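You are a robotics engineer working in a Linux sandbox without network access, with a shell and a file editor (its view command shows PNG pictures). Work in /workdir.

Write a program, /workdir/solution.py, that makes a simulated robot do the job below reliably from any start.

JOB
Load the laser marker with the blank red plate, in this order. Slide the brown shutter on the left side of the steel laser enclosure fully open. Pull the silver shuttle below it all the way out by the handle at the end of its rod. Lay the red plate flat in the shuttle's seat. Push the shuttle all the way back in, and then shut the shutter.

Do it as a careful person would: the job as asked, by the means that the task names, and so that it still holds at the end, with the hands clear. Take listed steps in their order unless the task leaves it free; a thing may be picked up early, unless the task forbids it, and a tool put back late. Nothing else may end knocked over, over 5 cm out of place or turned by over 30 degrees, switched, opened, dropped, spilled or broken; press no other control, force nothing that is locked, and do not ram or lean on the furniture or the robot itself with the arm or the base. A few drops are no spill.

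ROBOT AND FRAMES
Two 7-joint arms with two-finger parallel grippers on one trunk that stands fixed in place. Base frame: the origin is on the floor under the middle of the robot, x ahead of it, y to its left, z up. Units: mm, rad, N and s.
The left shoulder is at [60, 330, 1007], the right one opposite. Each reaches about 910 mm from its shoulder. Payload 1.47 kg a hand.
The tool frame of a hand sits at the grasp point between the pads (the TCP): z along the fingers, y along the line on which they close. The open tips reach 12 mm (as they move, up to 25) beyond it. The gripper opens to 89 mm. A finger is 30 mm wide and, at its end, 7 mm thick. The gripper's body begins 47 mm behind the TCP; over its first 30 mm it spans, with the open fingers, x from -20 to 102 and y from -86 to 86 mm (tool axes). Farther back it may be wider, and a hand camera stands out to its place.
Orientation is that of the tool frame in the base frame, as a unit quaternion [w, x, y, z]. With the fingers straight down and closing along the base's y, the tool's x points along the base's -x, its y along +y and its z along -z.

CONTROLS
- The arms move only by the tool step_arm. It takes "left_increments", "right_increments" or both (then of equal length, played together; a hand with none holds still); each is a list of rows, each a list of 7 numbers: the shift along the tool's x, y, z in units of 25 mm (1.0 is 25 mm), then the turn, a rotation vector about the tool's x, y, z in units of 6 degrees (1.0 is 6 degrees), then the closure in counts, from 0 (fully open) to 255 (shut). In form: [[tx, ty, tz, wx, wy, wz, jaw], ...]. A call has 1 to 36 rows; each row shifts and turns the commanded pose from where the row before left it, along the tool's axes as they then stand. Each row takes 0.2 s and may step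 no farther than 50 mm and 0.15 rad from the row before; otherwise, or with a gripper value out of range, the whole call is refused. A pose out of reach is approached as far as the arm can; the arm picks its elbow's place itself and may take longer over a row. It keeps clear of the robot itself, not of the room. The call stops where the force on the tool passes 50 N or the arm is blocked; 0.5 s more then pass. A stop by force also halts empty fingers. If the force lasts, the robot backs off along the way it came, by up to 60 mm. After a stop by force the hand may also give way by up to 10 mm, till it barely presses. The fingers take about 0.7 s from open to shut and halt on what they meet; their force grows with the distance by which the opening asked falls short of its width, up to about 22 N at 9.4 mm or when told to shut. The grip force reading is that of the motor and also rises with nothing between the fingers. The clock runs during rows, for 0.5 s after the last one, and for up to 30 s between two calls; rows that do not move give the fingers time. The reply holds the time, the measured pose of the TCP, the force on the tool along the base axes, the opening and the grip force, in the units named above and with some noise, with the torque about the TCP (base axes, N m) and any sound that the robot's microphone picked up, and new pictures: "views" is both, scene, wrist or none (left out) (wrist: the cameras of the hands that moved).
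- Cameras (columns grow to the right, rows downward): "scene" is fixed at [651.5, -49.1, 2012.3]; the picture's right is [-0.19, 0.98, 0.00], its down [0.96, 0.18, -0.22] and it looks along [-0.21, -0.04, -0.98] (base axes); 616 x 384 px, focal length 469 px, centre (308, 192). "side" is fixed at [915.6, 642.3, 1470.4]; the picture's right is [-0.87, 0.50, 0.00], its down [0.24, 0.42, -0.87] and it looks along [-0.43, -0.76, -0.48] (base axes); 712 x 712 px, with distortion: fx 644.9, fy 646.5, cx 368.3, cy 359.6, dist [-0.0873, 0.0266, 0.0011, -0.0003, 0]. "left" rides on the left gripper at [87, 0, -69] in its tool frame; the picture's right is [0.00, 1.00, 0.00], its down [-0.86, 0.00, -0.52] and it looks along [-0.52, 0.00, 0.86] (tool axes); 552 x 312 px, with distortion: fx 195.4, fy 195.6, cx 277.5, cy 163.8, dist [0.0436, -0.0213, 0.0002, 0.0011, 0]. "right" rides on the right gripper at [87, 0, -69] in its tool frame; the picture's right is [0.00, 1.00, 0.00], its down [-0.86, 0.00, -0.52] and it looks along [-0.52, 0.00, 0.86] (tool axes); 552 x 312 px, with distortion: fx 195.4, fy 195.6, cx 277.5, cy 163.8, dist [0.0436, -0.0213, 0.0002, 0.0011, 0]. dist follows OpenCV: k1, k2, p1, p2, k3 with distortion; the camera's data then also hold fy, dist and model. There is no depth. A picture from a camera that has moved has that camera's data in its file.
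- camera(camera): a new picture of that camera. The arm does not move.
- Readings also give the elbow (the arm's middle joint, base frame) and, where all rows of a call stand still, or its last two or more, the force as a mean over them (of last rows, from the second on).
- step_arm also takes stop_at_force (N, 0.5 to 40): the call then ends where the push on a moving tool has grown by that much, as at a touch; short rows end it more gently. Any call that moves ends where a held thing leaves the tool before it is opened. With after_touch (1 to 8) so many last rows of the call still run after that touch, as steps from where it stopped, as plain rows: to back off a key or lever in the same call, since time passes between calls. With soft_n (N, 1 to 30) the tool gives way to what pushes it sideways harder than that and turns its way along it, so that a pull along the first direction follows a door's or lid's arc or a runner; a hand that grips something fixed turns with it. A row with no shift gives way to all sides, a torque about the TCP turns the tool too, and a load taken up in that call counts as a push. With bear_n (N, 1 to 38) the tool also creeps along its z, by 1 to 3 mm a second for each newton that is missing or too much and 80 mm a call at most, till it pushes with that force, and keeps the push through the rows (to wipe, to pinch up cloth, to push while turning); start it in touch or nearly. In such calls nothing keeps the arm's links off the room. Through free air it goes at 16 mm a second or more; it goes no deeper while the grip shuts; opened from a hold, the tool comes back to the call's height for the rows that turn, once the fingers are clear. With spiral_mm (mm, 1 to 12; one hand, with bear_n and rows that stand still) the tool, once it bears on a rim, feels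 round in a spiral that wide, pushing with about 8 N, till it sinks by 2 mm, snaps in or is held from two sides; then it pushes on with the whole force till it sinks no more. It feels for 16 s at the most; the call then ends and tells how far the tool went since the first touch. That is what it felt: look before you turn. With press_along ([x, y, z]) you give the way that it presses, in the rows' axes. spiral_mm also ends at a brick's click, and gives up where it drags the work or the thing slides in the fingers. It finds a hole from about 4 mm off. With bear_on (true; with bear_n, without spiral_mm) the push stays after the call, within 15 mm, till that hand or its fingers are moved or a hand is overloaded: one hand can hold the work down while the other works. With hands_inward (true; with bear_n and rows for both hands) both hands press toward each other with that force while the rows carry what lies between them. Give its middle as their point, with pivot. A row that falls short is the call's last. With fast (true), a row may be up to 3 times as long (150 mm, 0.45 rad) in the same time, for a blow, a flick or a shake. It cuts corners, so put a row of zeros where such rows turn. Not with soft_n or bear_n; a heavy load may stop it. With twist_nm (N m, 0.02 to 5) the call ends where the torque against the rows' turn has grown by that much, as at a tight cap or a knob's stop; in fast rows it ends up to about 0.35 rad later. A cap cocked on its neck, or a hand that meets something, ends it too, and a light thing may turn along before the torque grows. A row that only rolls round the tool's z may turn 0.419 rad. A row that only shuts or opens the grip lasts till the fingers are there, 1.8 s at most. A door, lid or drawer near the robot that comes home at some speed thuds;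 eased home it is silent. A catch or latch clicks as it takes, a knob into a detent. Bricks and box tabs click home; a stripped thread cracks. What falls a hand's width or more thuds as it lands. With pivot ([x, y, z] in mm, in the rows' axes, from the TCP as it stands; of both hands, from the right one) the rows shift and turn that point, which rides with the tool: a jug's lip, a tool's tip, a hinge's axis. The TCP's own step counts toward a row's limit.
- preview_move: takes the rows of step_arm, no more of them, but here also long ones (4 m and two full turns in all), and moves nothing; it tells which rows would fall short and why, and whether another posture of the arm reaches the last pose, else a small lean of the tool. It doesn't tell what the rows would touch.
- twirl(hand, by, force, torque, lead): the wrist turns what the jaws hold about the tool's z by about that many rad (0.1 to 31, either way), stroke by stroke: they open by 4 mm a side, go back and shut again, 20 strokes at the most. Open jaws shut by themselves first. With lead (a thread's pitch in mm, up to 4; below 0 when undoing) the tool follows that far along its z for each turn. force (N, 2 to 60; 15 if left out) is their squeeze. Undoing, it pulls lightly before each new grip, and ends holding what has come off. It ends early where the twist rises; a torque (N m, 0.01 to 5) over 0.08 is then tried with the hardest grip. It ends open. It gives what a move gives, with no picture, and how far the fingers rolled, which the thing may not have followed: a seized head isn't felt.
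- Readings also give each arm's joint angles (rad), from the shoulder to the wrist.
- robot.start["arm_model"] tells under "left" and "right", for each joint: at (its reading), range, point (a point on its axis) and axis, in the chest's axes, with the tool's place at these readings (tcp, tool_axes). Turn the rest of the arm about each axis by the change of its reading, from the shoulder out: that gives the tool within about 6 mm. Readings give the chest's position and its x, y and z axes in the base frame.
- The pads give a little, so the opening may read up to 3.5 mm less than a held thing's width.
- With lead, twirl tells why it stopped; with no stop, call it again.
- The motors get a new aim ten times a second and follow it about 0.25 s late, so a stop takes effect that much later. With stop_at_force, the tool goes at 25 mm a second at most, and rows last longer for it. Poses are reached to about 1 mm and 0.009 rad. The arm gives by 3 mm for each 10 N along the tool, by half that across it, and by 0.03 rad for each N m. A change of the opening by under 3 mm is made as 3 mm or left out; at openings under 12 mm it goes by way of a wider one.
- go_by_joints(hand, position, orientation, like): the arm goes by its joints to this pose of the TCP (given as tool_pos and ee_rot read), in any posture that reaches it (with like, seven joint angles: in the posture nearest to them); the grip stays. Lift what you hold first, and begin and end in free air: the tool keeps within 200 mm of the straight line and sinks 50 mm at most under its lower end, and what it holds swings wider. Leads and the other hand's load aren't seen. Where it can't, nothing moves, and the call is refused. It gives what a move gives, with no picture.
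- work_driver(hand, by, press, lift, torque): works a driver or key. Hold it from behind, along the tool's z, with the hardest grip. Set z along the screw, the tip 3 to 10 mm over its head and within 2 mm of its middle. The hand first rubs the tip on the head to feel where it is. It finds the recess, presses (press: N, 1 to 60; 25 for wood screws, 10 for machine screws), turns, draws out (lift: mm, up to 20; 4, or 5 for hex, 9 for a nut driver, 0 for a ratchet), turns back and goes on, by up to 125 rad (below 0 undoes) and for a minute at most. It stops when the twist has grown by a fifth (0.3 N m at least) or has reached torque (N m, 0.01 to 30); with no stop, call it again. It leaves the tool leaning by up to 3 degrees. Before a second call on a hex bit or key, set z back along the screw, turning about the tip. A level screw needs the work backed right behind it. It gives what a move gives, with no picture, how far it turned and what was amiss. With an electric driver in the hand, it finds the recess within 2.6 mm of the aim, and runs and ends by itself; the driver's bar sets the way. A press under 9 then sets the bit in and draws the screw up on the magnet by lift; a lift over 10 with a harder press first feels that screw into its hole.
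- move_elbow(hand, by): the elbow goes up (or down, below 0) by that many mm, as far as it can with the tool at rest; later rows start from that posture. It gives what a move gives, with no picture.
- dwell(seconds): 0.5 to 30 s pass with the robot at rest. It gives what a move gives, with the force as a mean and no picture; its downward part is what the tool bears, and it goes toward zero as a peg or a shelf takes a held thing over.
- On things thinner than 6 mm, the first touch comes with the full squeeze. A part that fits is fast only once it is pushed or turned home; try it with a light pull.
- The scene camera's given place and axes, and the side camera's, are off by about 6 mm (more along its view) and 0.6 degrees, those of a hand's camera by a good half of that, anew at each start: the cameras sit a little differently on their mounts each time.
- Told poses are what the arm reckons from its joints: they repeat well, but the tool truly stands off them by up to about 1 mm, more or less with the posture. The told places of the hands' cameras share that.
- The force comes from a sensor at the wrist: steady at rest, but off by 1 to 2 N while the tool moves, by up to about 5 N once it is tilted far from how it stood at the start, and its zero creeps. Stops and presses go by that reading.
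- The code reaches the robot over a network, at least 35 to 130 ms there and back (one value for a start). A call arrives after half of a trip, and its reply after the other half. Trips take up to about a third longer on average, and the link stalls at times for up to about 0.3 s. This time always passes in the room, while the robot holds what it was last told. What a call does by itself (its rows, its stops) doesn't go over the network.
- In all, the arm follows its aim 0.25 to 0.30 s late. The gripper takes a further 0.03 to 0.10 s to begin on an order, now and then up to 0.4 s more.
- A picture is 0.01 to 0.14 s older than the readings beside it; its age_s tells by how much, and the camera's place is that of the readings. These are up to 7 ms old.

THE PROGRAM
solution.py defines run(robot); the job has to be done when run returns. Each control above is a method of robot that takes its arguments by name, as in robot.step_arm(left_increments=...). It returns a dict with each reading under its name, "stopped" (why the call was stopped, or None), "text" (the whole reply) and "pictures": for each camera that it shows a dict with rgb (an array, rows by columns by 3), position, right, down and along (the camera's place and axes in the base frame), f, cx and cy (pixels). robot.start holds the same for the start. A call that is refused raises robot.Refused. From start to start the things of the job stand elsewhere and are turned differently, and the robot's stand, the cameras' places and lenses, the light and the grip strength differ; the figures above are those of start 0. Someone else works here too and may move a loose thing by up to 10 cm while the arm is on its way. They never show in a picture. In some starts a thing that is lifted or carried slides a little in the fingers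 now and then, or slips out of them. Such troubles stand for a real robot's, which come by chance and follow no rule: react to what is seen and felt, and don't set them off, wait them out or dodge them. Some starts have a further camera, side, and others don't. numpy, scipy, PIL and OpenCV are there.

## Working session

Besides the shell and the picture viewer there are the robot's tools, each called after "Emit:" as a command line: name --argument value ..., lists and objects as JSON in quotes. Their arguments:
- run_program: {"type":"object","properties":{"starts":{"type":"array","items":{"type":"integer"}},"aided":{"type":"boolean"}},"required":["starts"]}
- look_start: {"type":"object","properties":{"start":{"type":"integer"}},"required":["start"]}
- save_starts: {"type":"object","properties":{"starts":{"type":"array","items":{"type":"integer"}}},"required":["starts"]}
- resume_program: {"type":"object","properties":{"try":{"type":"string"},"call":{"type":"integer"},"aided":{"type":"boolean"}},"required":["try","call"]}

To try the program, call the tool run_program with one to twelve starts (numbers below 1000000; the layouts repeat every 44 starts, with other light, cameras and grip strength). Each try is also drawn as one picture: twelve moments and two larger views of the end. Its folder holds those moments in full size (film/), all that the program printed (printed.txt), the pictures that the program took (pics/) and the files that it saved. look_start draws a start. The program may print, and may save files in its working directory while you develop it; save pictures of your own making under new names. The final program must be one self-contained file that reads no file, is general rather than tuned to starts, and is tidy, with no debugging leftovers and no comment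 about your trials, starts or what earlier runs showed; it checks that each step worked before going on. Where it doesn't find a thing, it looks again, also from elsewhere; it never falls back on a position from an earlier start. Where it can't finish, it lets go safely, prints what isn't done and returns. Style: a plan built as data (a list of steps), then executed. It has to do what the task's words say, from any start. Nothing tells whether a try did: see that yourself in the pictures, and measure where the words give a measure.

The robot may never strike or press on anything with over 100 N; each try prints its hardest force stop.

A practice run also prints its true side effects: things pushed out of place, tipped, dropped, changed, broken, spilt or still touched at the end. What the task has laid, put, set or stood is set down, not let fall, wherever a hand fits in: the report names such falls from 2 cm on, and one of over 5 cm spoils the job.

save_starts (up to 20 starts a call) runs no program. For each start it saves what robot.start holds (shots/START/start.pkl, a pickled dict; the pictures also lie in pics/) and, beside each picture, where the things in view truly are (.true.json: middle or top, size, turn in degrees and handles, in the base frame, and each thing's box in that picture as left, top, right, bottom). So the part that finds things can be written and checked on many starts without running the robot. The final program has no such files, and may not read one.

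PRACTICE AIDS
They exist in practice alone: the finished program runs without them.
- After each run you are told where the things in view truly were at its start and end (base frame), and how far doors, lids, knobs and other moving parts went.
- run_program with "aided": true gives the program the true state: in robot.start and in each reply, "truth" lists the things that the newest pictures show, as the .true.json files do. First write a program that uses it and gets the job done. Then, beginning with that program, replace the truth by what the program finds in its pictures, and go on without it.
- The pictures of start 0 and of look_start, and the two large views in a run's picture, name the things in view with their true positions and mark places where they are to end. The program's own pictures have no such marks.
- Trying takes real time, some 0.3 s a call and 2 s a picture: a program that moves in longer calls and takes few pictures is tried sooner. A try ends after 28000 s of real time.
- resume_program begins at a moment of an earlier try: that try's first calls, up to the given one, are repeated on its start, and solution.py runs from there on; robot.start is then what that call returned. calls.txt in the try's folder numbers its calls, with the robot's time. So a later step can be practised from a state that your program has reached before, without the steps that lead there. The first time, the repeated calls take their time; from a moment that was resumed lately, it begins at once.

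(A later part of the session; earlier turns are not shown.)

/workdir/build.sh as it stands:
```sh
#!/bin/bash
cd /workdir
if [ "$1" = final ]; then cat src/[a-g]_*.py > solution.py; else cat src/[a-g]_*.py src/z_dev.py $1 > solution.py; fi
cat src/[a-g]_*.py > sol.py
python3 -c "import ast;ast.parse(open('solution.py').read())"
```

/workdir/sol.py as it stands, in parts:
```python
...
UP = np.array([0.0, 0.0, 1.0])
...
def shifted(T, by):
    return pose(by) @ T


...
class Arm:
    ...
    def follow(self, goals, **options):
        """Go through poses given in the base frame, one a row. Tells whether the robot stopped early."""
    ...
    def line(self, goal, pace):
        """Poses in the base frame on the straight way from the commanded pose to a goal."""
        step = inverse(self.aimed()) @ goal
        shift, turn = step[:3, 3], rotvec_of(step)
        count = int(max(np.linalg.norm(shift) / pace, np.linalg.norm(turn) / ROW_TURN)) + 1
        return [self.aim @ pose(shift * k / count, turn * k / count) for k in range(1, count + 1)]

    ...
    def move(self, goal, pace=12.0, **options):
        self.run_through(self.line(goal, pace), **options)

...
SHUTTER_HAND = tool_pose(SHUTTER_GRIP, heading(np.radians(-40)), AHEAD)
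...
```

Emit:
run_program --starts '[41,42,22,24,35,3,5,8,11,14,17,18]' --aided true

```text
start 41: the program ran to its end; ended at 192 s after 88 calls; force stops 0; side effects: none; picture: runs/020_start41/film.png
truly, at the start (base frame, mm): laser shutter middle [564.0, -481.0, 999.0], slid to -0.0 (shut 0.0, open 100.0); marking shuttle middle [561.0, -534.0, 948.0], slid to 0.0 (shut 0.0, open 150.0); blank plate middle [511.0, -75.0, 901.0], turned -88.0 degrees; blank plate middle [653.0, 40.0, 901.0], turned -90.0 degrees
truly, at the end (base frame, mm): laser shutter middle [564.0, -481.0, 999.0], slid to -0.0 (shut 0.0, open 100.0); marking shuttle middle [561.0, -534.0, 948.0], slid to -0.0 (shut 0.0, open 150.0); blank plate middle [561.0, -569.0, 955.0], turned 90.0 degrees
truly, parts that move: laser shutter slides from 0 (shut) to 100 (open) mm: -0 at the start, -0 to 100 on the way, -0 at the end; marking shuttle slides from 0 (shut) to 150 (open) mm: 0 at the start, 0 to 150 on the way, -0 at the end
find the laser marker
have the red plate within reach
slide the shutter fully open
pull the shuttle all the way out
lay the red plate flat in the seat
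push the shuttle all the way in
shut the shutter
take the hands clear
The laser marker is loaded.

start 42: the program ran to its end; ended at 233 s after 124 calls; force stops 0; side effects: none; picture: runs/020_start42/film.png
truly, at the start (base frame, mm): laser shutter middle [664.0, -281.0, 999.0], slid to -0.0 (shut 0.0, open 100.0); marking shuttle middle [661.0, -334.0, 948.0], slid to 0.0 (shut 0.0, open 150.0); blank plate middle [674.0, -16.0, 901.0], turned -172.0 degrees
truly, at the end (base frame, mm): laser shutter middle [664.0, -281.0, 999.0], slid to -0.0 (shut 0.0, open 100.0); marking shuttle middle [661.0, -334.0, 948.0], slid to -0.0 (shut 0.0, open 150.0); blank plate middle [662.0, -370.0, 955.0], turned 90.0 degrees
truly, parts that move: laser shutter slides from 0 (shut) to 100 (open) mm: -0 at the start, -0 to 100 on the way, -0 at the end; marking shuttle slides from 0 (shut) to 150 (open) mm: 0 at the start, 0 to 150 on the way, -0 at the end
find the laser marker
have the red plate within reach
slide the shutter fully open
pull the shuttle all the way out
lay the red plate flat in the seat
  the fingers missed the plate
push the shuttle all the way in
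shut the shutter
take the hands clear
The laser marker is loaded.

start 22: the program ran to its end; ended at 247 s after 123 calls; force stops 0; side effects: none; picture: runs/020_start22/film.png
truly, at the start (base frame, mm): laser shutter middle [614.0, -331.0, 999.0], slid to -0.0 (shut 0.0, open 100.0); marking shuttle middle [611.0, -384.0, 948.0], slid to 0.0 (shut 0.0, open 150.0); blank plate middle [697.0, 246.0, 901.0], turned -105.0 degrees; blank plate middle [610.0, 225.0, 901.0], turned -90.0 degrees; electric screwdriver middle [875.0, -19.0, 1102.0], turned -90.0 degrees
truly, at the end (base frame, mm): laser shutter middle [614.0, -331.0, 999.0], slid to -0.0 (shut 0.0, open 100.0); marking shuttle middle [611.0, -384.0, 948.0], slid to -0.0 (shut 0.0, open 150.0); blank plate middle [611.0, -419.0, 955.0], turned -90.0 degrees
truly, parts that move: laser shutter slides from 0 (shut) to 100 (open) mm: -0 at the start, -0 to 100 on the way, -0 at the end; marking shuttle slides from 0 (shut) to 150 (open) mm: 0 at the start, 0 to 150 on the way, -0 at the end
find the laser marker
have the red plate within reach
slide the shutter fully open
pull the shuttle all the way out
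lay the red plate flat in the seat
  the plate lies 63 mm from where it was expected
push the shuttle all the way in
shut the shutter
take the hands clear
The laser marker is loaded.

start 24: the program ran to its end; ended at 177 s after 85 calls; force stops 0; side effects: none; picture: runs/020_start24/film.png
truly, at the start (base frame, mm): laser shutter middle [564.0, -381.0, 999.0], slid to -0.0 (shut 0.0, open 100.0); marking shuttle middle [561.0, -434.0, 948.0], slid to 0.0 (shut 0.0, open 150.0); blank plate middle [657.0, 34.0, 901.0], turned -20.0 degrees; blank plate middle [560.0, 87.0, 901.0], turned -90.0 degrees; electric screwdriver middle [825.0, -69.0, 1102.0], turned -90.0 degrees
truly, at the end (base frame, mm): laser shutter middle [564.0, -381.0, 999.0], slid to -0.0 (shut 0.0, open 100.0); marking shuttle middle [561.0, -434.0, 948.0], slid to -0.0 (shut 0.0, open 150.0); blank plate middle [561.0, -470.0, 955.0], turned -90.0 degrees
truly, parts that move: laser shutter slides from 0 (shut) to 100 (open) mm: -0 at the start, -0 to 100 on the way, -0 at the end; marking shuttle slides from 0 (shut) to 150 (open) mm: 0 at the start, 0 to 150 on the way, -0 at the end
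find the laser marker
have the red plate within reach
slide the shutter fully open
pull the shuttle all the way out
lay the red plate flat in the seat
push the shuttle all the way in
shut the shutter
take the hands clear
The laser marker is loaded.

start 35: the program ran to its end; ended at 194 s after 85 calls; force stops 0; side effects: none; picture: runs/020_start35/film.png
truly, at the start (base frame, mm): laser shutter middle [614.0, -331.0, 999.0], slid to -0.0 (shut 0.0, open 100.0); marking shuttle middle [611.0, -384.0, 948.0], slid to 0.0 (shut 0.0, open 150.0); blank plate middle [618.0, 133.0, 901.0], turned -116.0 degrees; electric screwdriver middle [875.0, -19.0, 1102.0], turned -90.0 degrees; blank plate middle [714.0, 190.0, 901.0], turned -90.0 degrees
truly, at the end (base frame, mm): laser shutter middle [614.0, -331.0, 999.0], slid to -0.0 (shut 0.0, open 100.0); marking shuttle middle [611.0, -384.0, 948.0], slid to 0.0 (shut 0.0, open 150.0); blank plate middle [611.0, -420.0, 955.0], turned 90.0 degrees
truly, parts that move: laser shutter slides from 0 (shut) to 100 (open) mm: -0 at the start, -0 to 100 on the way, -0 at the end; marking shuttle slides from 0 (shut) to 150 (open) mm: 0 at the start, 0 to 150 on the way, 0 at the end
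find the laser marker
have the red plate within reach
slide the shutter fully open
pull the shuttle all the way out
lay the red plate flat in the seat
push the shuttle all the way in
shut the shutter
take the hands clear
The laser marker is loaded.

start 3: the program ran to its end; ended at 230 s after 120 calls; force stops 0; side effects: none; picture: runs/020_start3/film.png
truly, at the start (base frame, mm): laser shutter middle [714.0, -331.0, 999.0], slid to -0.0 (shut 0.0, open 100.0); marking shuttle middle [711.0, -384.0, 948.0], slid to 0.0 (shut 0.0, open 150.0); blank plate middle [687.0, 61.0, 901.0], turned 0.0 degrees
truly, at the end (base frame, mm): laser shutter middle [714.0, -331.0, 999.0], slid to -0.0 (shut 0.0, open 100.0); marking shuttle middle [711.0, -384.0, 948.0], slid to -0.0 (shut 0.0, open 150.0); blank plate middle [711.0, -420.0, 955.0], turned -90.0 degrees
truly, parts that move: laser shutter slides from 0 (shut) to 100 (open) mm: -0 at the start, -0 to 100 on the way, -0 at the end; marking shuttle slides from 0 (shut) to 150 (open) mm: 0 at the start, 0 to 150 on the way, -0 at the end
find the laser marker
have the red plate within reach
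slide the shutter fully open
pull the shuttle all the way out
lay the red plate flat in the seat
push the shuttle all the way in
shut the shutter
take the hands clear
The laser marker is loaded.

start 5: the program ran to its end; ended at 206 s after 108 calls; force stops 0; side effects: none; picture: runs/020_start5/film.png
truly, at the start (base frame, mm): laser shutter middle [714.0, -331.0, 999.0], slid to -0.0 (shut 0.0, open 100.0); marking shuttle middle [711.0, -384.0, 948.0], slid to 0.0 (shut 0.0, open 150.0); blank plate middle [792.0, -60.0, 901.0], turned -149.0 degrees; blank plate middle [664.0, 190.0, 901.0], turned -90.0 degrees
truly, at the end (base frame, mm): laser shutter middle [714.0, -331.0, 999.0], slid to -0.0 (shut 0.0, open 100.0); marking shuttle middle [711.0, -384.0, 948.0], slid to -0.0 (shut 0.0, open 150.0); blank plate middle [712.0, -420.0, 955.0], turned 90.0 degrees
truly, parts that move: laser shutter slides from 0 (shut) to 100 (open) mm: -0 at the start, -0 to 100 on the way, -0 at the end; marking shuttle slides from 0 (shut) to 150 (open) mm: 0 at the start, 0 to 150 on the way, -0 at the end
find the laser marker
have the red plate within reach
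slide the shutter fully open
pull the shuttle all the way out
lay the red plate flat in the seat
push the shuttle all the way in
shut the shutter
take the hands clear
The laser marker is loaded.

start 8: the program ran to its end; ended at 241 s after 116 calls; force stops 0; side effects: none; picture: runs/020_start8/film.png
truly, at the start (base frame, mm): laser shutter middle [664.0, -331.0, 999.0], slid to -0.0 (shut 0.0, open 100.0); marking shuttle middle [661.0, -384.0, 948.0], slid to 0.0 (shut 0.0, open 150.0); blank plate middle [673.0, 182.0, 901.0], turned -179.0 degrees; blank plate middle [571.0, 190.0, 901.0], turned -90.0 degrees
truly, at the end (base frame, mm): laser shutter middle [664.0, -331.0, 999.0], slid to -0.0 (shut 0.0, open 100.0); marking shuttle middle [661.0, -384.0, 948.0], slid to -0.0 (shut 0.0, open 150.0); blank plate middle [661.0, -419.0, 955.0], turned 90.0 degrees
truly, parts that move: laser shutter slides from 0 (shut) to 100 (open) mm: -0 at the start, -0 to 100 on the way, -0 at the end; marking shuttle slides from 0 (shut) to 150 (open) mm: 0 at the start, 0 to 150 on the way, -0 at the end
find the laser marker
have the red plate within reach
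slide the shutter fully open
pull the shuttle all the way out
lay the red plate flat in the seat
push the shuttle all the way in
shut the shutter
take the hands clear
The laser marker is loaded.

start 11: the program ran to its end; ended at 234 s after 115 calls; force stops 0; side effects: none; picture: runs/020_start11/film.png
truly, at the start (base frame, mm): laser shutter middle [614.0, -331.0, 999.0], slid to -0.0 (shut 0.0, open 100.0); marking shuttle middle [611.0, -384.0, 948.0], slid to 0.0 (shut 0.0, open 150.0); blank plate middle [801.0, 20.0, 901.0], turned -78.0 degrees; blank plate middle [666.0, 190.0, 901.0], turned -90.0 degrees; electric screwdriver middle [875.0, -19.0, 1102.0], turned -90.0 degrees
truly, at the end (base frame, mm): laser shutter middle [614.0, -331.0, 999.0], slid to -0.0 (shut 0.0, open 100.0); marking shuttle middle [611.0, -384.0, 948.0], slid to -0.0 (shut 0.0, open 150.0); blank plate middle [611.0, -419.0, 955.0], turned -90.0 degrees
truly, parts that move: laser shutter slides from 0 (shut) to 100 (open) mm: -0 at the start, -0 to 100 on the way, -0 at the end; marking shuttle slides from 0 (shut) to 150 (open) mm: 0 at the start, 0 to 150 on the way, -0 at the end
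find the laser marker
have the red plate within reach
slide the shutter fully open
pull the shuttle all the way out
lay the red plate flat in the seat
push the shuttle all the way in
shut the shutter
take the hands clear
The laser marker is loaded.

start 14: the program ran to its end; ended at 242 s after 128 calls; force stops 0; side effects: none; picture: runs/020_start14/film.png
truly, at the start (base frame, mm): laser shutter middle [564.0, -481.0, 999.0], slid to -0.0 (shut 0.0, open 100.0); marking shuttle middle [561.0, -534.0, 948.0], slid to 0.0 (shut 0.0, open 150.0); blank plate middle [726.0, -36.0, 901.0], turned -154.0 degrees
truly, at the end (base frame, mm): laser shutter middle [564.0, -481.0, 999.0], slid to -0.0 (shut 0.0, open 100.0); marking shuttle middle [561.0, -534.0, 948.0], slid to -0.0 (shut 0.0, open 150.0); blank plate middle [561.0, -570.0, 955.0], turned 90.0 degrees
truly, parts that move: laser shutter slides from 0 (shut) to 100 (open) mm: -0 at the start, -0 to 100 on the way, -0 at the end; marking shuttle slides from 0 (shut) to 150 (open) mm: 0 at the start, 0 to 150 on the way, -0 at the end
find the laser marker
have the red plate within reach
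slide the shutter fully open
pull the shuttle all the way out
lay the red plate flat in the seat
  the plate lies 74 mm from where it was expected
  the plate left the fingers
push the shuttle all the way in
shut the shutter
take the hands clear
The laser marker is loaded.

start 17: the program ran to its end; ended at 241 s after 118 calls; force stops 0; side effects: none; picture: runs/020_start17/film.png
truly, at the start (base frame, mm): laser shutter middle [664.0, -331.0, 999.0], slid to -0.0 (shut 0.0, open 100.0); marking shuttle middle [661.0, -384.0, 948.0], slid to 0.0 (shut 0.0, open 150.0); blank plate middle [739.0, 234.0, 901.0], turned 49.0 degrees
truly, at the end (base frame, mm): laser shutter middle [664.0, -331.0, 999.0], slid to -0.0 (shut 0.0, open 100.0); marking shuttle middle [661.0, -384.0, 948.0], slid to -0.0 (shut 0.0, open 150.0); blank plate middle [661.0, -420.0, 955.0], turned 90.0 degrees
truly, parts that move: laser shutter slides from 0 (shut) to 100 (open) mm: -0 at the start, -0 to 99.5 on the way, -0 at the end; marking shuttle slides from 0 (shut) to 150 (open) mm: 0 at the start, 0 to 150 on the way, -0 at the end
find the laser marker
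have the red plate within reach
slide the shutter fully open
pull the shuttle all the way out
lay the red plate flat in the seat
push the shuttle all the way in
shut the shutter
take the hands clear
The laser marker is loaded.

start 18: the program ran to its end; ended at 243 s after 122 calls; force stops 0; side effects: none; picture: runs/020_start18/film.png
truly, at the start (base frame, mm): laser shutter middle [714.0, -431.0, 999.0], slid to -0.0 (shut 0.0, open 100.0); marking shuttle middle [711.0, -484.0, 948.0], slid to 0.0 (shut 0.0, open 150.0); blank plate middle [876.0, -96.0, 901.0], turned -30.0 degrees
truly, at the end (base frame, mm): laser shutter middle [714.0, -431.0, 999.0], slid to -0.0 (shut 0.0, open 100.0); marking shuttle middle [711.0, -484.0, 948.0], slid to -0.0 (shut 0.0, open 150.0); blank plate middle [711.0, -519.0, 955.0], turned -90.0 degrees
truly, parts that move: laser shutter slides from 0 (shut) to 100 (open) mm: -0 at the start, -0 to 100 on the way, -0 at the end; marking shuttle slides from 0 (shut) to 150 (open) mm: 0 at the start, 0 to 150 on the way, -0 at the end
find the laser marker
have the red plate within reach
  the plate lies 15 mm from where it was expected
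slide the shutter fully open
pull the shuttle all the way out
lay the red plate flat in the seat
push the shuttle all the way in
shut the shutter
take the hands clear
The laser marker is loaded.
```

```bash
cd /workdir && grep -c thud runs/020_*/log.txt; grep -h "slide_to_stop<slide_shutter" runs/020_*/log.txt | sed 's/q \[[^]]*\]//' | cut -c1-200; grep -n "missed" -B14 -A12 runs/020_start42/log.txt | grep -v fit_outline | cut -c1-220
```

```text
runs/020_start11/log.txt:1
runs/020_start14/log.txt:0
runs/020_start17/log.txt:0
runs/020_start18/log.txt:0
runs/020_start22/log.txt:1
runs/020_start24/log.txt:1
runs/020_start3/log.txt:0
runs/020_start35/log.txt:0
runs/020_start41/log.txt:0
runs/020_start42/log.txt:0
runs/020_start5/log.txt:0
runs/020_start8/log.txt:1
111.8 r slide_to_stop<slide_shutter 29 [ -14.   -60.4 1126.4]  F [ 1.2 -1.1 -6.7] w 22.1 room -3/104 stopped in row 27 (right hand): the force on the tool changed by as much as 
221.2 r slide_to_stop<slide_shutter 29 [ -14.3  -60.8 1026. ]  F [ 1.9 -2.5  0.6] w 22.1 room 9/79 stopped in row 29 (right hand): the force on the tool changed by as much as ['heard: thud']
93.0 r slide_to_stop<slide_shutter 29 [ -14.4  -61.3 1128.2]  F [ 0.7  0.3 -7. ] w 22.1 room -4/104 stopped in row 29 (right hand): the force on the tool changed by as much as 
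229.6 r slide_to_stop<slide_shutter 29 [ -13.3  -61.2 1028. ]  F [ 1.  -0.4  1.1] w 22.1 room 8/79 stopped in row 28 (right hand): the force on the tool changed by as much as 
111.6 r slide_to_stop<slide_shutter 29 [ -13.7  -61.8 1125.4]  F [-0.7 -0.1 -7.6] w 22.0 room -4/103 stopped in row 26 (right hand): the force on the tool changed by as much as 
228.1 r slide_to_stop<slide_shutter 29 [ -14.3  -61.5 1026.2]  F [-0.   0.3 -0.1] w 22.0 room 8/79 stopped in row 29 (right hand): the force on the tool changed by as much as 
118.3 r slide_to_stop<slide_shutter 29 [ -14.1  -60.5 1127.3]  F [-2.62  3.08 -5.  ] w 22.0 room -3/107 stopped in row 29 (right hand): the force on the tool changed by as much as 
231.4 r slide_to_stop<slide_shutter 29 [ -13.5  -61.4 1027.1]  F [-1.91  2.19  2.  ] w 22.0 room 9/80 stopped in row 29 (right hand): the force on the tool changed by as much as 
116.2 r slide_to_stop<slide_shutter 29 [ -13.8  -61.3 1127.6]  F [-1.4 -0.  -8.4] w 22.1 room -4/103 stopped in row 29 (right hand): the force on the tool changed by as much as 
234.0 r slide_to_stop<slide_shutter 29 [ -14.2  -61.4 1027.2]  F [-0.8 -0.4 -0.6] w 22.1 room 9/80 stopped in row 28 (right hand): the force on the tool changed by as much as ['heard: thud']
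52.4 r slide_to_stop<slide_shutter 29 [ -14.1  -61.4 1127.2]  F [-0.8  0.2 -7.1] w 22.0 room -4/102 stopped in row 28 (right hand): the force on the tool changed by as much as 
162.7 r slide_to_stop<slide_shutter 29 [ -13.6  -60.8 1026.7]  F [ 0.1 -1.4 -0.3] w 22.0 room 9/80 stopped in row 28 (right hand): the force on the tool changed by as much as ['heard: thud']
105.9 r slide_to_stop<slide_shutter 29 [ -13.7  -61.2 1126.4]  F [-0.8  0.3 -7.4] w 22.0 room -3/101 stopped in row 27 (right hand): the force on the tool changed by as much as 
217.8 r slide_to_stop<slide_shutter 29 [ -14.1  -61.  1026.6]  F [-0.5 -0.6 -0.2] w 22.0 room 10/81 stopped in row 29 (right hand): the force on the tool changed by as much as 
51.0 r slide_to_stop<slide_shutter 29 [ -13.7  -60.4 1127.4]  F [ 0.7 -1.4 -5.6] w 21.9 room -3/104 stopped in row 29 (right hand): the force on the tool changed by as much as 
179.9 r slide_to_stop<slide_shutter 29 [ -14.   -61.5 1026.8]  F [ 0.2 -1.3  2.1] w 21.9 room 9/80 stopped in row 29 (right hand): the force on the tool changed by as much as 
58.9 r slide_to_stop<slide_shutter 29 [ -13.6  -60.6 1126.9]  F [-0.1 -0.1 -7.7] w 22.1 room -3/107 stopped in row 29 (right hand): the force on the tool changed by as much as 
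180.1 r slide_to_stop<slide_shutter 29 [ -14.2  -61.  1026.7]  F [-0.1 -0.1 -0.9] w 22.1 room 9/79 stopped in row 29 (right hand): the force on the tool changed by as much as 
90.5 r slide_to_stop<slide_shutter 29 [ -13.3  -61.1 1127. ]  F [-0.6  0.5 -5.2] w 22.0 room -4/101 stopped in row 28 (right hand): the force on the tool changed by as much as 
219.4 r slide_to_stop<slide_shutter 29 [ -13.1  -61.  1026.7]  F [-0.   0.4  0.6] w 22.0 room 9/80 stopped in row 29 (right hand): the force on the tool changed by as much as 
82.3 r slide_to_stop<slide_shutter 29 [ -13.6  -62.3 1127. ]  F [ -0.6   0.9 -10.7] w 22.0 room -4/102 stopped in row 28 (right hand): the force on the tool changed by as much as 
194.2 r slide_to_stop<slide_shutter 29 [ -13.9  -61.1 1026.9]  F [-2.   0.4 -2.9] w 22.0 room 9/79 stopped in row 29 (right hand): the force on the tool changed by as much as 
114.5 r slide_to_stop<slide_shutter 29 [ -14.   -60.8 1127.4]  F [-2.49 -1.21 -6.6 ] w 22.1 room -4/103 stopped in row 28 (right hand): the force on the tool changed by as much as 
226.8 r slide_to_stop<slide_shutter 29 [ -14.   -60.8 1027.2]  F [-1.79 -1.61  0.9 ] w 22.1 room 9/79 stopped in row 29 (right hand): the force on the tool changed by as much as ['heard: thud']
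91-128.5 r traverse<travel<come_down_on 5 [-131.2  210.5  960.8] q [ 0.83  0.41 -0.23  1.53  0.09  1.22 -2.02] F [ 0.  -0.4  0. ] w 66.5 room 40/164  
92-  pic 12 right see_plate<come_down_on<pick_plate [('shutter', 99.4), ('shuttle', 150.0), ([-98.9, 209.7, 901.0], 150.0, 0), ([149.3, 431.6, 901.0], -90.0, 0)]
93-     poses_from_corners [(array([-85.3, 203.6, -21.3]), array([  6.5,   3.2, -33.1]))] cpu 0.0
95-     fit_plate (array([-98. , 209.2, 902.2]), array([ -0.1,   0. , -30.4])) cpu 0.0
96-130.7 r move<come_down_on<pick_plate 3 [-117.1  220.7  930.9] q [ 0.81  0.48 -0.22  1.51  0.12  1.15 -2.04] F [0.  0.  0.1] w 66.5 room 10/151  
97-  pic 13 right see_plate<come_down_on<pick_plate [('shutter', 99.4), ('shuttle', 150.0), ([-98.9, 209.7, 901.0], 150.0, 0), ([149.3, 431.6, 901.0], -90.0, 0)]
98-     poses_from_corners [(array([-86.5, 202.2, -18.1]), array([  6.5,   3.5, -32.9]))] cpu 0.0
100-     fit_plate (array([-98.1, 209.3, 902.3]), array([ -0.2,  -0. , -30.4])) cpu 0.0
101-131.7 r move<come_down_on<pick_plate 1 [-117.4  220.7  930.7] q [ 0.81  0.48 -0.22  1.52  0.12  1.15 -2.04] F [0.  0.  0.1] w 66.5 room 10/151  
102-135.1 r feel<pick_plate<pick_plate 17 [-117.4  220.5  919.7] q [ 0.81  0.49 -0.21  1.53  0.12  1.12 -2.04] F [-0.1 -0.1  0.9] w 66.5 room -1/142 stopped in row 14 (right hand): the force on the tool changed by as muc
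103-136.0 r move<pick_plate<pick_plate 1 [-117.3  220.4  921.6] q [ 0.81  0.48 -0.21  1.53  0.12  1.12 -2.04] F [ 0.  -0.1 -0.1] w 66.5 room 2/144  
104-137.8 r grip<pick_plate<pick_plate 2 [-116.3  220.8  926.8] q [ 0.81  0.49 -0.21  1.52  0.11  1.14 -2.04] F [-0.39 -2.3   6.7 ] w 0.0 room 0/147  
105:##   the fingers missed the plate
106-139.4 r grip<back_off 2 [-116.4  221.   927.5] q [ 0.81  0.48 -0.21  1.51  0.11  1.14 -2.04] F [-0.   1.2  2.2] w 13.7 room 2/149  
107-141.7 r move<withdraw<back_off 6 [-117.8  220.4  962.4] q [ 0.8   0.46 -0.21  1.46  0.1   1.23 -2.03] F [ 0.   0.  -0.1] w 14.1 room 36/168  
108-143.4 r grip<examine<find_plate 2 [-117.8  220.5  962.1] q [ 0.8   0.46 -0.21  1.45  0.1   1.23 -2.03] F [ 0.1  0.1 -0.1] w 88.9 room 49/168  
109-144.8 r traverse<travel<examine 4 [ -89.9  200.1 1020.3] q [ 0.75  0.51 -0.25  1.21  0.12  1.43 -1.83] F [ 0.  -0.3  0. ] w 88.9 room 71/161  
110-  pic 14 right see_plate<examine<find_plate [('shutter', 99.4), ('shuttle', 150.0), ([-94.9, 216.7, 901.0], 149.0, 0), ([149.3, 431.6, 901.0], -90.0, 0)]
111-     poses_from_corners [(array([-91.2, 212.3, -15.1]), array([  3.9,   7.2, -31. ])), (array([-98. , 217.8, -14.2]), array([ 38.3, -12.4, -28.2]))] cpu 0.0
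113-     fit_plate (array([-94.3, 215.8, 902.4]), array([  0. ,   0. , 149.1])) cpu 0.0
114-    pick right (1, 0, 22) (array([-94.5, 216.1, 903. ]), array([  0. ,   0. , 149.1])) blue (array([150., 436., 903.]), array([ 0.,  0., 90.]))
115-146.3 r grip<pick_plate<pick_plate 2 [ -89.8  200.4 1020.4] q [ 0.75  0.51 -0.25  1.21  0.12  1.43 -1.83] F [ 0.  -0.2 -0.2] w 66.1 room 69/161  
116-147.7 r traverse<travel<come_down_on 4 [-126.3  218.5  960.7] q [ 0.79  0.44 -0.18  1.48  0.08  1.23 -2.  ] F [0. 0. 0.] w 66.1 room 40/168  
117-  pic 15 right see_plate<come_down_on<pick_plate [('shutter', 99.4), ('shuttle', 150.0), ([-94.9, 216.7, 901.0], 149.0, 0), ([149.3, 431.6, 901.0], -90.0, 0)]
```

```bash
cd /workdir && grep -n "lies 15" -B16 -A8 runs/020_start18/log.txt | grep -v fit_outline | cut -c1-220; python3 t10.py 020 2>&1 | tail -50
```

```text
21-     handover_spot (array([-100.,  170.,  903.]), array([  0.,   0., -60.])) cpu 0.1
22-    pick left (-1, 50, -32) (array([155.7, 253.7, 903. ]), array([  0. ,   0. , 149.7])) blue (array([-12., 318., 903.]), array([ 0.,  0., 90.]))
23-33.8 l grip<pick_plate<pick_plate 2 [-482.8  874.6 1297.5] q [-1.19 -0.38  0.18  1.39  0.08  2.13  1.47] F [0.4 0.  0. ] w 66.1 room 226/226  
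24-36.8 r traverse<travel<park 11 [-293.7  -67.4 1210.1] q [ 0.1  -0.28 -0.23  1.61 -0.07  1.8  -1.71] F [-0.2  0.4 -0.1] w 88.9 room 60/97  
25-39.2 r traverse<travel<park 9 [-475.9 -199.5 1297.4] q [-0.17 -0.42 -0.39  1.38 -0.18  2.15 -1.32] F [-0.5 -0.3  0.1] w 88.9 room 194/263  
26-43.2 l traverse<travel<come_down_on 16 [-184.3  573.6 1126.8] q [-0.8  -0.51  0.86  2.02  0.27  1.05  0.95] F [ 0.4  0.4 -0.1] w 66.1 room 129/244  
27-44.6 l untwist 0 [-184.5  573.8 1126.7] q [-0.23 -0.33  0.45  2.03 -0.07  1.02  1.21] 
28-46.9 l traverse<travel<come_down_on 8 [ -38.   426.5 1046. ] q [-0.11  0.26  0.57  1.79 -0.59  0.56  1.03] F [ 0.5  0.  -0.3] w 66.1 room 115/210  
29-48.2 l untwist 0 [ -38.   426.5 1046. ] q [ 0.26  0.22  0.17  1.8  -0.43  0.53  0.93] 
30-50.4 l traverse<travel<come_down_on 8 [106.6 281.1 964.2] q [ 0.24  1.01  0.4   0.99 -0.5   0.33  0.18] F [ 0.1  0.3 -0.5] w 66.1 room 41/74  
31-  pic 5 left see_plate<come_down_on<pick_plate [('shutter', -0.0), ('shuttle', 0.0), ([164.1, 245.7, 901.0], -30.0, 0), ([-2.3, 309.7, 901.0], -90.0, 0)]
32-     poses_from_corners [(array([168.4, 238.7, -24.9]), array([ 13.5,  13. , -32.5])), (array([165.7, 242.1, -24.4]), array([ 28.5, -12.7, -32.3]))] cpu 0.0
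34-     fit_plate None cpu 0.0
36-     fit_plate (array([165.8, 241.6, 900.4]), array([  0.1,   0. , 149.9])) cpu 0.0
37:##   the plate lies 15 mm from where it was expected
38-     handover_spot (array([-100.,  210.,  903.]), array([  0.,   0., -30.])) cpu 0.1
39-    pick right (-1, 50, -32) (array([165., 242., 903.]), array([  0. ,   0. , 149.9])) blue (array([-12., 318., 903.]), array([ 0.,  0., 90.]))
40-52.3 r grip<pick_plate<pick_plate 2 [-475.6 -199.5 1297.4] q [-0.17 -0.42 -0.39  1.38 -0.18  2.15 -1.32] F [-0.   0.1  0.1] w 66.1 room 193/263  
41-55.4 l traverse<travel<park 11 [ -93.5  482.1 1076.2] q [ 0.37  0.02  0.04  1.9  -0.43  0.76  1.18] F [ 0.7  0.3 -0.7] w 66.1 room 116/245  
42-56.7 l untwist 0 [ -93.5  482.2 1076.5] q [ 0.37  0.02  0.04  1.9  -0.43  0.76  1.18] 
43-61.3 l traverse<travel<park 20 [-482.2  875.1 1295.8] q [-0.14 -0.43 -0.41  1.39 -0.19  2.15  1.83] F [ 0.3 -0.1 -0.1] w 66.1 room 267/267  
44-63.4 l untwist 0 [-481.4  874.9 1295.9] q [-1.25 -0.38  0.22  1.39  0.1   2.13  1.44] 
45-66.4 r traverse<travel<come_down_on 11 [-265.7  -35.9 1177.9] q [-0.21 -0.32  0.26  1.81 -0.3   1.6  -0.04] F [-1.2   0.59  0.5 ] w 66.1 room 49/175  
020_start11/ | sh100 0.48 | seat [  1.3  -30.08 957.06] 90.2 conf 0.96 | plate [-0.11  0.5  -0.37] max [55.23 25.79  0.93] | in 1.00 | sh0 1.03
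020_start14/ | sh100 0.46 | seat [  1.04 -30.04 956.89] 90.2 conf 0.97 | plate [-0.17  0.13 -0.31] max [55.31 25.45  0.82] | in 1.00 | sh0 1.04
020_start17/ | sh100 0.47 | seat [  1.57 -29.48 957.25] 90.3 conf 0.91 | plate [-0.35  0.43 -0.25] max [55.5  25.78  0.79] | in 1.00 | sh0 1.05
020_start18/ | sh100 0.48 | seat [  2.01 -29.22 957.42] 90.2 conf 0.96 | plate [-0.19  0.45 -0.31] max [55.24 25.56  0.92] | in 1.00 | sh0 1.08
020_start22/ | sh100 0.49 | seat [  0.85 -29.77 957.19] 90.1 conf 0.99 | plate [-0.7   0.13 -0.55] max [55.8  25.37  1.27] | in 1.00 | sh0 1.05
020_start24/ | sh100 0.48 | seat [  1.36 -30.51 956.67] 90.2 conf 0.94 | plate [ 0.26 -0.16 -0.03] max [55.37 25.42  0.99] | in 1.00 | sh0 1.05
020_start3/s | sh100 0.50 | seat [  1.84 -30.17 957.09] 90.1 conf 0.94 | plate [-0.14  0.07  0.13] max [55.14 25.07  0.71] | in 1.00 | sh0 1.06
020_start35/ | sh100 0.46 | seat [  1.34 -30.43 956.77] 90.2 conf 0.95 | plate [ 0.64 -0.05  0.15] max [55.7  25.18  0.34] | in 1.00 | sh0 1.00
020_start41/ | sh100 0.46 | seat [  1.51 -30.06 957.21] 90.1 conf 0.95 | plate [ 0.35  0.54 -0.25] max [55.49 25.83  0.68] | in 1.00 | sh0 1.03
020_start42/ | sh100 0.50 | seat [  1.23 -29.52 956.89] 90.2 conf 0.97 | plate [-1.06 -0.45 -0.49] max [56.11 25.56  1.14] | in 1.00 | sh0 1.09
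020_start5/s | sh100 0.48 | seat [  1.74 -30.6  957.15] 90.2 conf 0.94 | plate [ 0.57 -0.18  0.23] max [55.6  25.25  0.66] | in 1.00 | sh0 1.05
020_start8/s | sh100 0.49 | seat [  0.91 -29.71 956.84] 90.2 conf 0.99 | plate [ 0.02  0.06 -0.47] max [55.02 25.06  1.06] | in 1.00 | sh0 1.07
```

```bash
cd /workdir && for d in runs/020_* runs/014_*; do grep -h -E "(feel|move|grip)<pick_plate" $d/log.txt | grep -A2 "feel<" | grep -v "^--" | sed 's/q \[[^]]*\]//; s/stopped.*/STOP/; s/<pick_plate//g; s/room [^ ]*//; s/  */ /g' | paste - - - | cut -c1-230 | sed "s|^|${d#runs/} |"; done
```

```text
020_start11 58.4 l feel 16 [185.5 285.2 923.9] F [ 0.2 -0.6 0.1] w 66.0 STOP	59.2 l move 1 [185.4 285.2 925. ] F [-0.1 -0.4 -0.7] w 66.0 	60.7 l grip 2 [185.4 285.8 926.3] F [-0.1 -0.7 1.6] w 49.9 
020_start11 156.6 r feel 17 [-77.2 261.1 919.2] F [ 0.4 -0.1 1.1] w 66.5 STOP	157.4 r move 1 [-76.9 261.2 920.9] F [ 0.1 -0.2 0.1] w 66.0 	159.1 r grip 2 [-76.6 261. 922.3] F [ 0. -0.5 2.5] w 49.9 
020_start14 54.5 r feel 17 [158.6 350.2 922.6] F [-0.4 -0.1 1.3] w 66.0 STOP	55.3 r move 1 [158.2 350.1 925. ] F [-0.1 -0.3 0.3] w 66.0 	56.8 r grip 2 [158.3 350.4 925.7] F [-0.3 -0.4 2.3] w 49.9 
020_start14 144.6 r feel 17 [-186.5 238.9 919.8] F [ 0.4 -0.5 0.6] w 66.0 STOP	145.5 r move 1 [-186.4 238.9 922.1] F [ 0. -0.7 0.6] w 66.0 	146.9 r grip 2 [-186. 238.8 923.2] F [-0.3 -1.1 3.3] w 49.9 
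020_start14 165.1 r feel 17 [-140.7 182.4 920. ] F [ 0.2 -0.5 0.7] w 66.0 STOP	166.0 r move 1 [-141. 182.5 922.2] F [ 0.3 -0.5 0.5] w 66.0 	167.8 r grip 2 [-140.5 182.5 923.2] F [-0.1 -0.3 2.9] w 49.9 
020_start17 57.0 l feel 17 [ 75. 476.8 920.1] F [-0.2 -0. 0.5] w 66.0 STOP	57.8 l move 1 [ 74.9 476.8 921.9] F [ 0. -0.1 -0.1] w 66.0 	59.7 l grip 2 [ 75. 477. 923.1] F [ 0.8 -0.4 2.5] w 50.0 
020_start17 158.3 r feel 17 [-98.8 231.7 918.7] F [-0.2 -0.1 0.6] w 66.0 STOP	159.2 r move 1 [-98.9 232. 920.7] F [-0.3 -0.1 -0.2] w 66.0 	161.0 r grip 2 [-98.7 232.4 922. ] F [-0.6 0.1 2.5] w 50.0 
020_start18 79.6 r feel 16 [128.4 264.9 924.2] F [-1.21 1.39 1. ] w 66.1 STOP	80.4 r move 1 [128.4 265. 925. ] F [-1.21 1.49 0.9 ] w 66.1 	82.2 r grip 2 [128.4 265.3 926.5] F [-1.32 2.99 2.6 ] w 50.0 
020_start18 164.5 r feel 17 [-115.3 222.5 919.8] F [-0. 0.7 0.4] w 66.1 STOP	165.3 r move 1 [-115.1 222.5 921.8] F [-0.2 0.6 -0.3] w 66.1 	167.0 r grip 2 [-114.9 222.6 923.1] F [-0.1 0.3 2.2] w 50.0 
020_start22 59.6 l feel 17 [ 84.8 485.2 919.6] F [ 0. -0.1 0.3] w 66.0 STOP	60.5 l move 1 [ 84.7 484.9 922. ] F [ 0.1 -0.1 -0.2] w 66.0 	62.3 l grip 2 [ 84.9 485.2 923. ] F [0.1 0. 2.4] w 49.9 
020_start22 169.9 r feel 17 [-37.9 250.5 920.4] F [-0. 0.3 0.4] w 66.0 STOP	170.7 r move 1 [-38.2 249.9 922.3] F [ 0. -0.1 -0.1] w 66.0 	172.5 r grip 2 [-38.3 250.2 923.7] F [-0.1 -0.2 2.5] w 49.9 
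020_start24 97.0 r feel 17 [ 68.6 334.9 920. ] F [-0.4 -0.4 0.6] w 65.9 STOP	97.8 r move 1 [ 68.9 335.3 922. ] F [-0.1 -0.3 -0.1] w 65.9 	99.2 r grip 2 [ 68.7 335.7 923.1] F [ 0.3 -0.1 2.5] w 50.0 
020_start3 56.4 l feel 17 [-25.6 302.1 920.5] F [-0.1 0.4 0.7] w 66.1 STOP	57.1 l move 1 [-25.5 301.8 922.5] F [0. 0. 0.2] w 66.1 	58.8 l grip 2 [-25.3 301.8 923.4] F [0.4 0. 2.1] w 50.0 
020_start3 151.8 r feel 17 [-114.5 219.9 919.6] F [0.3 0.3 0.4] w 66.1 STOP	152.6 r move 1 [-114.7 219.8 921.6] F [ 0.2 0.1 -0.5] w 66.1 	153.9 r grip 2 [-114.3 219.8 922.5] F [-0.2 -0. 2.1] w 50.0 
020_start35 101.9 r feel 17 [ -6.9 345.9 919.8] F [-0.5 -0.3 1. ] w 66.5 STOP	102.9 r move 1 [ -6.8 346.1 922.8] F [-0. 0.1 0.4] w 66.0 	104.4 r grip 2 [ -6.6 346.4 923.3] F [-0.4 -0.3 2.8] w 50.0 
020_start41 109.0 r feel 17 [-50.2 294.2 919.5] F [-0.1 0.2 0.2] w 66.0 STOP	109.8 r move 1 [-50.3 294.2 921.8] F [-0. 0.2 0.3] w 66.0 	111.0 r grip 2 [-50.2 294.2 923.1] F [-0.2 0.2 2.4] w 50.2 
020_start42 52.5 r feel 17 [ -4.7 172. 919.3] F [ 0.1 -0.1 0.6] w 66.1 STOP	53.3 r move 1 [ -4.6 172.2 921.3] F [-0. 0.1 0. ] w 66.1 	55.1 r grip 2 [ -5.3 172.3 922.4] F [ 0. -0.1 2.6] w 50.2 
020_start42 135.1 r feel 17 [-117.4 220.5 919.7] F [-0.1 -0.1 0.9] w 66.5 STOP	136.0 r move 1 [-117.3 220.4 921.6] F [ 0. -0.1 -0.1] w 66.5 	137.8 r grip 2 [-116.3 220.8 926.8] F [-0.39 -2.3 6.7 ] w 0.0 
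020_start42 154.4 r feel 17 [-112.5 227.7 919.5] F [0.1 0.1 0.6] w 66.1 STOP	155.2 r move 1 [-112.6 227.3 922.5] F [ 0.2 -0.3 -0.1] w 66.1 	157.0 r grip 2 [-112.5 227.1 922.9] F [-0.2 -0.4 2.3] w 50.2 
020_start5 44.4 r feel 17 [ 71.2 174.4 924. ] F [ 0.4 -0.4 0.4] w 65.9 STOP	45.2 r move 1 [ 71.5 174.3 925.9] F [ 0.4 -0.2 -0.6] w 65.9 	46.9 r grip 2 [ 71.6 174.4 927.1] F [1.6 0.2 1.9] w 50.0 
020_start5 127.4 r feel 17 [-116.8 222.1 919.9] F [-0.3 -0.3 0.4] w 65.5 STOP	128.2 r move 1 [-116.6 222. 922.1] F [-0.1 -0.4 -0.1] w 65.5 	129.6 r grip 2 [-116.7 222.3 923.2] F [0.9 2. 1.9] w 50.0 
020_start8 57.7 l feel 17 [ 13. 420.8 920. ] F [-0.2 -0. 0.9] w 65.9 STOP	58.5 l move 1 [ 13. 420.8 922.1] F [ 0. -0.2 0.2] w 65.9 	60.4 l grip 2 [ 13.3 421.1 923.2] F [-0. 0.2 2.8] w 50.0 
020_start8 161.1 r feel 17 [-116.7 222.4 920.1] F [-0.2 -0.3 0.9] w 66.4 STOP	162.0 r move 1 [-116.6 222.5 922.1] F [-0.1 -0.3 0.1] w 65.9 	163.9 r grip 2 [-116.6 222.3 923.4] F [ 0.9 -0.5 3.1] w 50.0 
014_start0 58.5 l feel 17 [ 2.9 425.4 920. ] F [-0. 0.1 0.5] w 66.0 STOP	59.3 l move 1 [ 2.7 425.3 921.8] F [ 0.2 -0.3 -0.4] w 66.0 	61.1 l grip 2 [ 2.8 425.1 923. ] F [ 0.52 -1.9 2.7 ] w 50.2 
014_start0 156.2 r feel 17 [-85.3 230.6 920.5] F [ 0.2 -0.3 0.6] w 66.3 STOP	157.1 r move 1 [-85.2 230.5 922.9] F [ 0.2 -0.4 0. ] w 66.3 	158.9 r grip 2 [-85.1 231. 923.7] F [ 0.2 -0.2 2.8] w 50.2 
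014_start16 93.8 l feel 16 [143. 253.7 924.1] F [-0.4 -0.5 -0.1] w 65.9 STOP	94.6 l move 1 [143.1 253.9 925. ] F [ 0.1 -0.6 -1. ] w 66.3 	96.5 l grip 2 [143.6 254.1 926.5] F [0.49 1.1 2. ] w 50.0 
014_start16 115.5 l feel 16 [133.8 240. 924.9] F [ 0.2 -0.3 0. ] w 65.9 STOP	116.5 l move 1 [133.6 239.5 927. ] F [ 0.5 -0.7 -0.3] w 65.9 	118.2 l grip 2 [133.7 239.7 927.4] F [ 0.8 -0.5 2.1] w 50.0 
014_start16 211.0 r feel 17 [-95.9 234.7 918.4] F [ 0. -0.1 0.4] w 66.3 STOP	211.8 r move 1 [-96.2 234.7 920.9] F [0.1 0. 0. ] w 66.3 	213.6 r grip 2 [-96.4 235.2 922.1] F [-0. 0.1 2.4] w 50.0 
014_start27 108.8 r feel 16 [146.4 233.6 924.9] F [ 0.64 -0.07 -0.5 ] w 66.0 STOP	109.6 r move 1 [146.3 233.6 926.7] F [ 0.49 -0.07 -1. ] w 66.0 	111.4 r grip 2 [146.8 233.4 928. ] F [ 0.99 -0.29 1.5 ] w 50.0 
014_start27 139.7 r feel 17 [-79.5 219.5 920.2] F [-0.14 0.42 0.6 ] w 66.0 STOP	140.5 r move 1 [-79.5 219.7 922.3] F [-0.21 0.21 0.1 ] w 66.0 	141.9 r grip 2 [-80. 219.7 923.6] F [-0.57 -0.56 2.6 ] w 50.4 
014_start28 48.2 r feel 16 [ 42.3 255.4 924. ] F [-0.6 -0.6 0. ] w 65.9 STOP	48.9 r move 1 [ 42.3 255.4 926. ] F [-1. -0.7 -0.9] w 65.9 	50.6 r grip 2 [ 42.1 255.4 926.6] F [-0.6 -1. 1. ] w 49.9 
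014_start28 129.7 r feel 17 [-107.1 227.8 918.6] F [-0.7 -0.1 0.2] w 65.9 STOP	130.4 r move 1 [-107.1 227.9 920.8] F [-0.4 -0. -0.3] w 65.9 	131.8 r grip 2 [-106.9 228.2 922. ] F [-0.8 -0. 1.7] w 49.9 
014_start28 153.7 r feel 17 [-110.4 229.6 918.8] F [-1.4 0.2 0.1] w 65.9 STOP	154.5 r move 1 [-110.6 229.5 920.7] F [-0.5 0.2 -0.8] w 65.9 	156.2 r grip 2 [-110.9 229.5 922.1] F [-0.5 0.1 1.7] w 50.3 
014_start28 193.9 r feel 17 [-100.4 232.6 918.8] F [-0.3 -0.1 0.1] w 65.9 STOP	194.7 r move 1 [-100.5 232.8 920.8] F [-0.2 -0.1 -0.4] w 65.9 	196.4 r grip 2 [-100.3 232.3 922. ] F [-0.1 0.5 1.9] w 49.9 
014_start39 46.4 r feel 17 [ 42.1 186.7 920.7] F [0.2 0.2 0.9] w 65.9 STOP	47.3 r move 1 [ 41.7 186.8 923.3] F [0.2 0. 0.2] w 65.9 	48.7 r grip 2 [ 41.7 186.7 923.7] F [-0.1 -0.1 2.4] w 50.0 
014_start39 124.2 r feel 17 [-98.3 230.2 920.2] F [0.1 0. 0.7] w 65.9 STOP	125.1 r move 1 [-98.5 230.1 922.2] F [0.2 0.3 0. ] w 65.9 	126.9 r grip 2 [-98.2 230.2 923.4] F [0. 0. 2.6] w 50.0 
014_start4 55.4 l feel 16 [194. 351.7 924.8] F [ 1.3 -0.9 0.3] w 66.0 STOP	56.2 l move 1 [193.9 351.7 926.7] F [ 1.3 -0.6 -0.5] w 66.0 	57.7 l grip 2 [193.3 351.1 927.6] F [ 1. -0.4 1.8] w 49.9 
014_start4 149.2 r feel 17 [-110.8 227.1 919.9] F [-0.2 0.1 0.6] w 66.0 STOP	150.1 r move 1 [-111.2 227. 922.3] F [-0.1 0.1 0. ] w 66.0 	151.8 r grip 2 [-110.8 227. 923.2] F [-0.4 -0. 2.5] w 49.9 
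014_start6 89.5 l feel 16 [122.7 332. 923.9] F [-0.8 0.5 1. ] w 66.5 STOP	90.7 l move 1 [122.7 331.8 924.7] F [-0.9 0.6 0. ] w 66.0 	92.2 l grip 2 [122.5 332.4 926.1] F [-0.8 0.3 2.4] w 50.0 
014_start6 186.3 r feel 17 [-71.1 256.2 919.7] F [0.3 0.4 0.9] w 66.0 STOP	187.2 r move 1 [-71. 256.2 922.2] F [ 0.3 -0.1 0.1] w 66.0 	188.5 r grip 2 [-70.9 256.3 923. ] F [0.3 0.4 2.3] w 50.0 
014_start9 125.7 r feel 17 [-24.9 282.6 919.7] F [-0. 0.4 0.5] w 66.1 STOP	126.5 r move 1 [-25.2 282.5 922.1] F [-0.1 0.1 0. ] w 66.1 	128.1 r grip 2 [-25.1 282.5 923.4] F [-0.3 -0.2 2.6] w 49.9 
```

```bash
cd /workdir && grep -B3 -A3 "thud" runs/020_start24/log.txt | cut -c1-220; grep -n "" runs/020_start24/calls.txt | sed -n 70,82p
```

```text
150.9 r traverse<travel<take_handle 16 [ -52.3  -28.9 1136.1] q [ 0.75 -0.46 -0.2   2.58 -1.8   1.37  0.56] F [-0.3 -0.2 -0.2] w 46.1 room 15/145  
153.6 r move<take_handle<slide_shutter 5 [ -13.6  -60.8 1126. ] q [ 0.69 -0.38 -0.3   2.53 -1.94  1.25  0.63] F [ 0.  -0.2  0. ] w 46.1 room -3/102  
155.0 r grip<take_handle<slide_shutter 2 [ -13.7  -60.8 1126.1] q [ 0.69 -0.38 -0.3   2.53 -1.94  1.24  0.63] F [-0.3 -0.4  0.3] w 22.0 room -4/102  
162.7 r slide_to_stop<slide_shutter 29 [ -13.6  -60.8 1026.7] q [ 0.68 -0.14 -0.3   2.6  -1.99  1.3   0.94] F [ 0.1 -1.4 -0.3] w 22.0 room 9/80 stopped in row 28 (right hand): the force on the tool changed by as much as 
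164.3 r grip<slide_shutter 2 [ -13.6  -60.8 1026.7] q [ 0.68 -0.14 -0.3   2.6  -1.99  1.3   0.94] F [ 0.  -0.5 -0.3] w 46.8 room 9/79  
166.0 r move<slide_shutter 5 [ -52.8  -28.8 1036.6] q [ 0.74 -0.25 -0.2   2.67 -1.86  1.4   0.88] F [-0.2 -0.6 -0.3] w 46.8 room 16/94  
  pic 16 right shutter_is_at [('shutter', -0.0), ('shuttle', -0.0), ([0.8, -179.3, 955.0], -90.0, 0), ([-0.9, 377.7, 901.0], -90.0, 0)]
70:70 142.4 s step_arm
71:71 144.0 s step_arm
72:72 144.3 s camera
73:73 145.3 s step_arm
74:74 147.0 s step_arm
75:75 150.9 s step_arm
76:76 153.6 s step_arm
77:77 155.0 s step_arm
78:78 162.7 s step_arm
79:79 164.3 s step_arm
80:80 166.0 s step_arm
81:81 166.1 s camera
82:82 169.7 s step_arm
```

```bash
cd /workdir && cat > b1.py <<'EOF'
def experiment(cell):
    arm = cell.worker
    arm.opening = 0
    for rep in range(2):
        arm.follow(arm.line(shifted(SHUTTER_HAND, UP*20), 9), stop_at_force=12)
        for z in (12, 8, 5, 3, 1, -1, -3, -5):
            arm.follow(arm.line(shifted(SHUTTER_HAND, UP*z), (0.9, 0.3)[rep]), stop_at_force=12)
        arm.move(shifted(SHUTTER_HAND, UP*50))
EOF
python3 mkres.py 020_start24 77 b1.py && ./build.sh xres.py
```

```text
(no output)
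```

Emit:
resume_program --try "020_start24" --call 77 --aided true

```text
start 24: the program ran to its end; ended at 198 s after 20 calls; force stops 0; side effects: shutter is still touched; picture: runs/021_start24/film.png
truly, at the start (base frame, mm): laser shutter middle [564.0, -381.0, 999.0], slid to -0.0 (shut 0.0, open 100.0); marking shuttle middle [561.0, -434.0, 948.0], slid to 0.0 (shut 0.0, open 150.0); blank plate middle [657.0, 34.0, 901.0], turned -20.0 degrees; blank plate middle [560.0, 87.0, 901.0], turned -90.0 degrees; electric screwdriver middle [825.0, -69.0, 1102.0], turned -90.0 degrees
truly, at the end (base frame, mm): laser shutter middle [564.0, -381.0, 1045.0], slid to 46.1 (shut 0.0, open 100.0); marking shuttle middle [561.0, -434.0, 948.0], slid to -0.0 (shut 0.0, open 150.0); blank plate middle [561.0, -470.0, 955.0], turned -90.0 degrees; shuttle seat top [561.0, -470.0, 954.0], turned -90.0 degrees; electric screwdriver middle [825.0, -69.0, 1102.0], turned -90.0 degrees
truly, parts that move: laser shutter slides from 0 (shut) to 100 (open) mm: -0 at the start, -0 to 100 on the way, 46.1 at the end; marking shuttle slides from 0 (shut) to 150 (open) mm: 0 at the start, 0 to 150 on the way, -0 at the end
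```

```bash
cd /workdir && cat $(ls -d runs/* | tail -1)/log.txt | sed 's/q \[[^]]*\]//' | cut -c1-250
```

```text
158.8 r experiment 9 [ -13.7  -60.7 1045.4]  F [-1.  -0.5 -0.3] w 22.0 room 10/90  
161.3 r experiment 9 [ -13.8  -60.8 1037.2]  F [ 0.7 -2.5 -0.1] w 22.0 room 10/86  
162.9 r experiment 5 [ -13.8  -60.9 1033.5]  F [-0.4 -1.3 -0.1] w 22.0 room 10/84  
164.3 r experiment 4 [ -13.7  -60.9 1030. ]  F [-0.4 -3.   0.1] w 22.0 room 10/82  
165.6 r experiment 3 [ -13.7  -60.7 1028. ]  F [-0.2 -3.1 -0.2] w 22.0 room 10/81  
166.8 r experiment 3 [ -13.8  -60.7 1026.8]  F [ 0.  -3.1 -0.1] w 22.0 room 10/81  
168.0 r experiment 3 [ -13.8  -60.7 1026.7]  F [-2.  -2.2  2.9] w 22.0 room 9/80  
169.3 r experiment 3 [ -13.8  -60.8 1026.7]  F [-3.7 -2.1  6.9] w 22.0 room 9/80  
170.6 r experiment 3 [ -13.8  -60.8 1026.6]  F [-4.99 -4.11 12.4 ] w 22.0 room 9/79  
172.2 r move<experiment 5 [ -13.5  -60.9 1075.2]  F [-0.6  0.2 -0.3] w 22.0 room 6/106  
174.0 r experiment 4 [ -13.8  -60.9 1044.5]  F [ 0.4 -0.2 -0.2] w 22.0 room 10/90  
180.1 r experiment 27 [ -13.3  -61.1 1036. ]  F [ 0.2 -3.1 -0.1] w 22.0 room 10/85  
183.6 r experiment 14 [ -13.6  -60.6 1032.4]  F [-0.1 -2.7 -0.2] w 22.0 room 10/84  
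186.4 r experiment 11 [ -13.8  -60.7 1029.2]  F [-0.3 -2.7 -0.3] w 22.0 room 10/82  
188.4 r experiment 7 [ -13.7  -60.9 1027.1]  F [ 0.  -2.8 -0.2] w 22.0 room 10/81  
190.5 r experiment 7 [ -13.7  -61.  1026.7]  F [-0.4 -1.4  2.5] w 22.0 room 10/80  
192.5 r experiment 7 [ -13.7  -60.9 1026.7]  F [-1.2 -3.1  7.1] w 22.0 room 10/80  
194.5 r experiment 7 [ -13.6  -60.9 1026.6]  F [-4.8  -3.41 10.6 ] w 22.0 room 10/79  
196.6 r experiment 7 [ -13.6  -60.9 1026.6]  F [-5.4  -2.91 17.  ] w 22.0 room 9/79  
198.2 r move<experiment 5 [ -13.4  -60.8 1073.1]  F [ 0.1 -0.5 -0.2] w 22.0 room 7/105  
```

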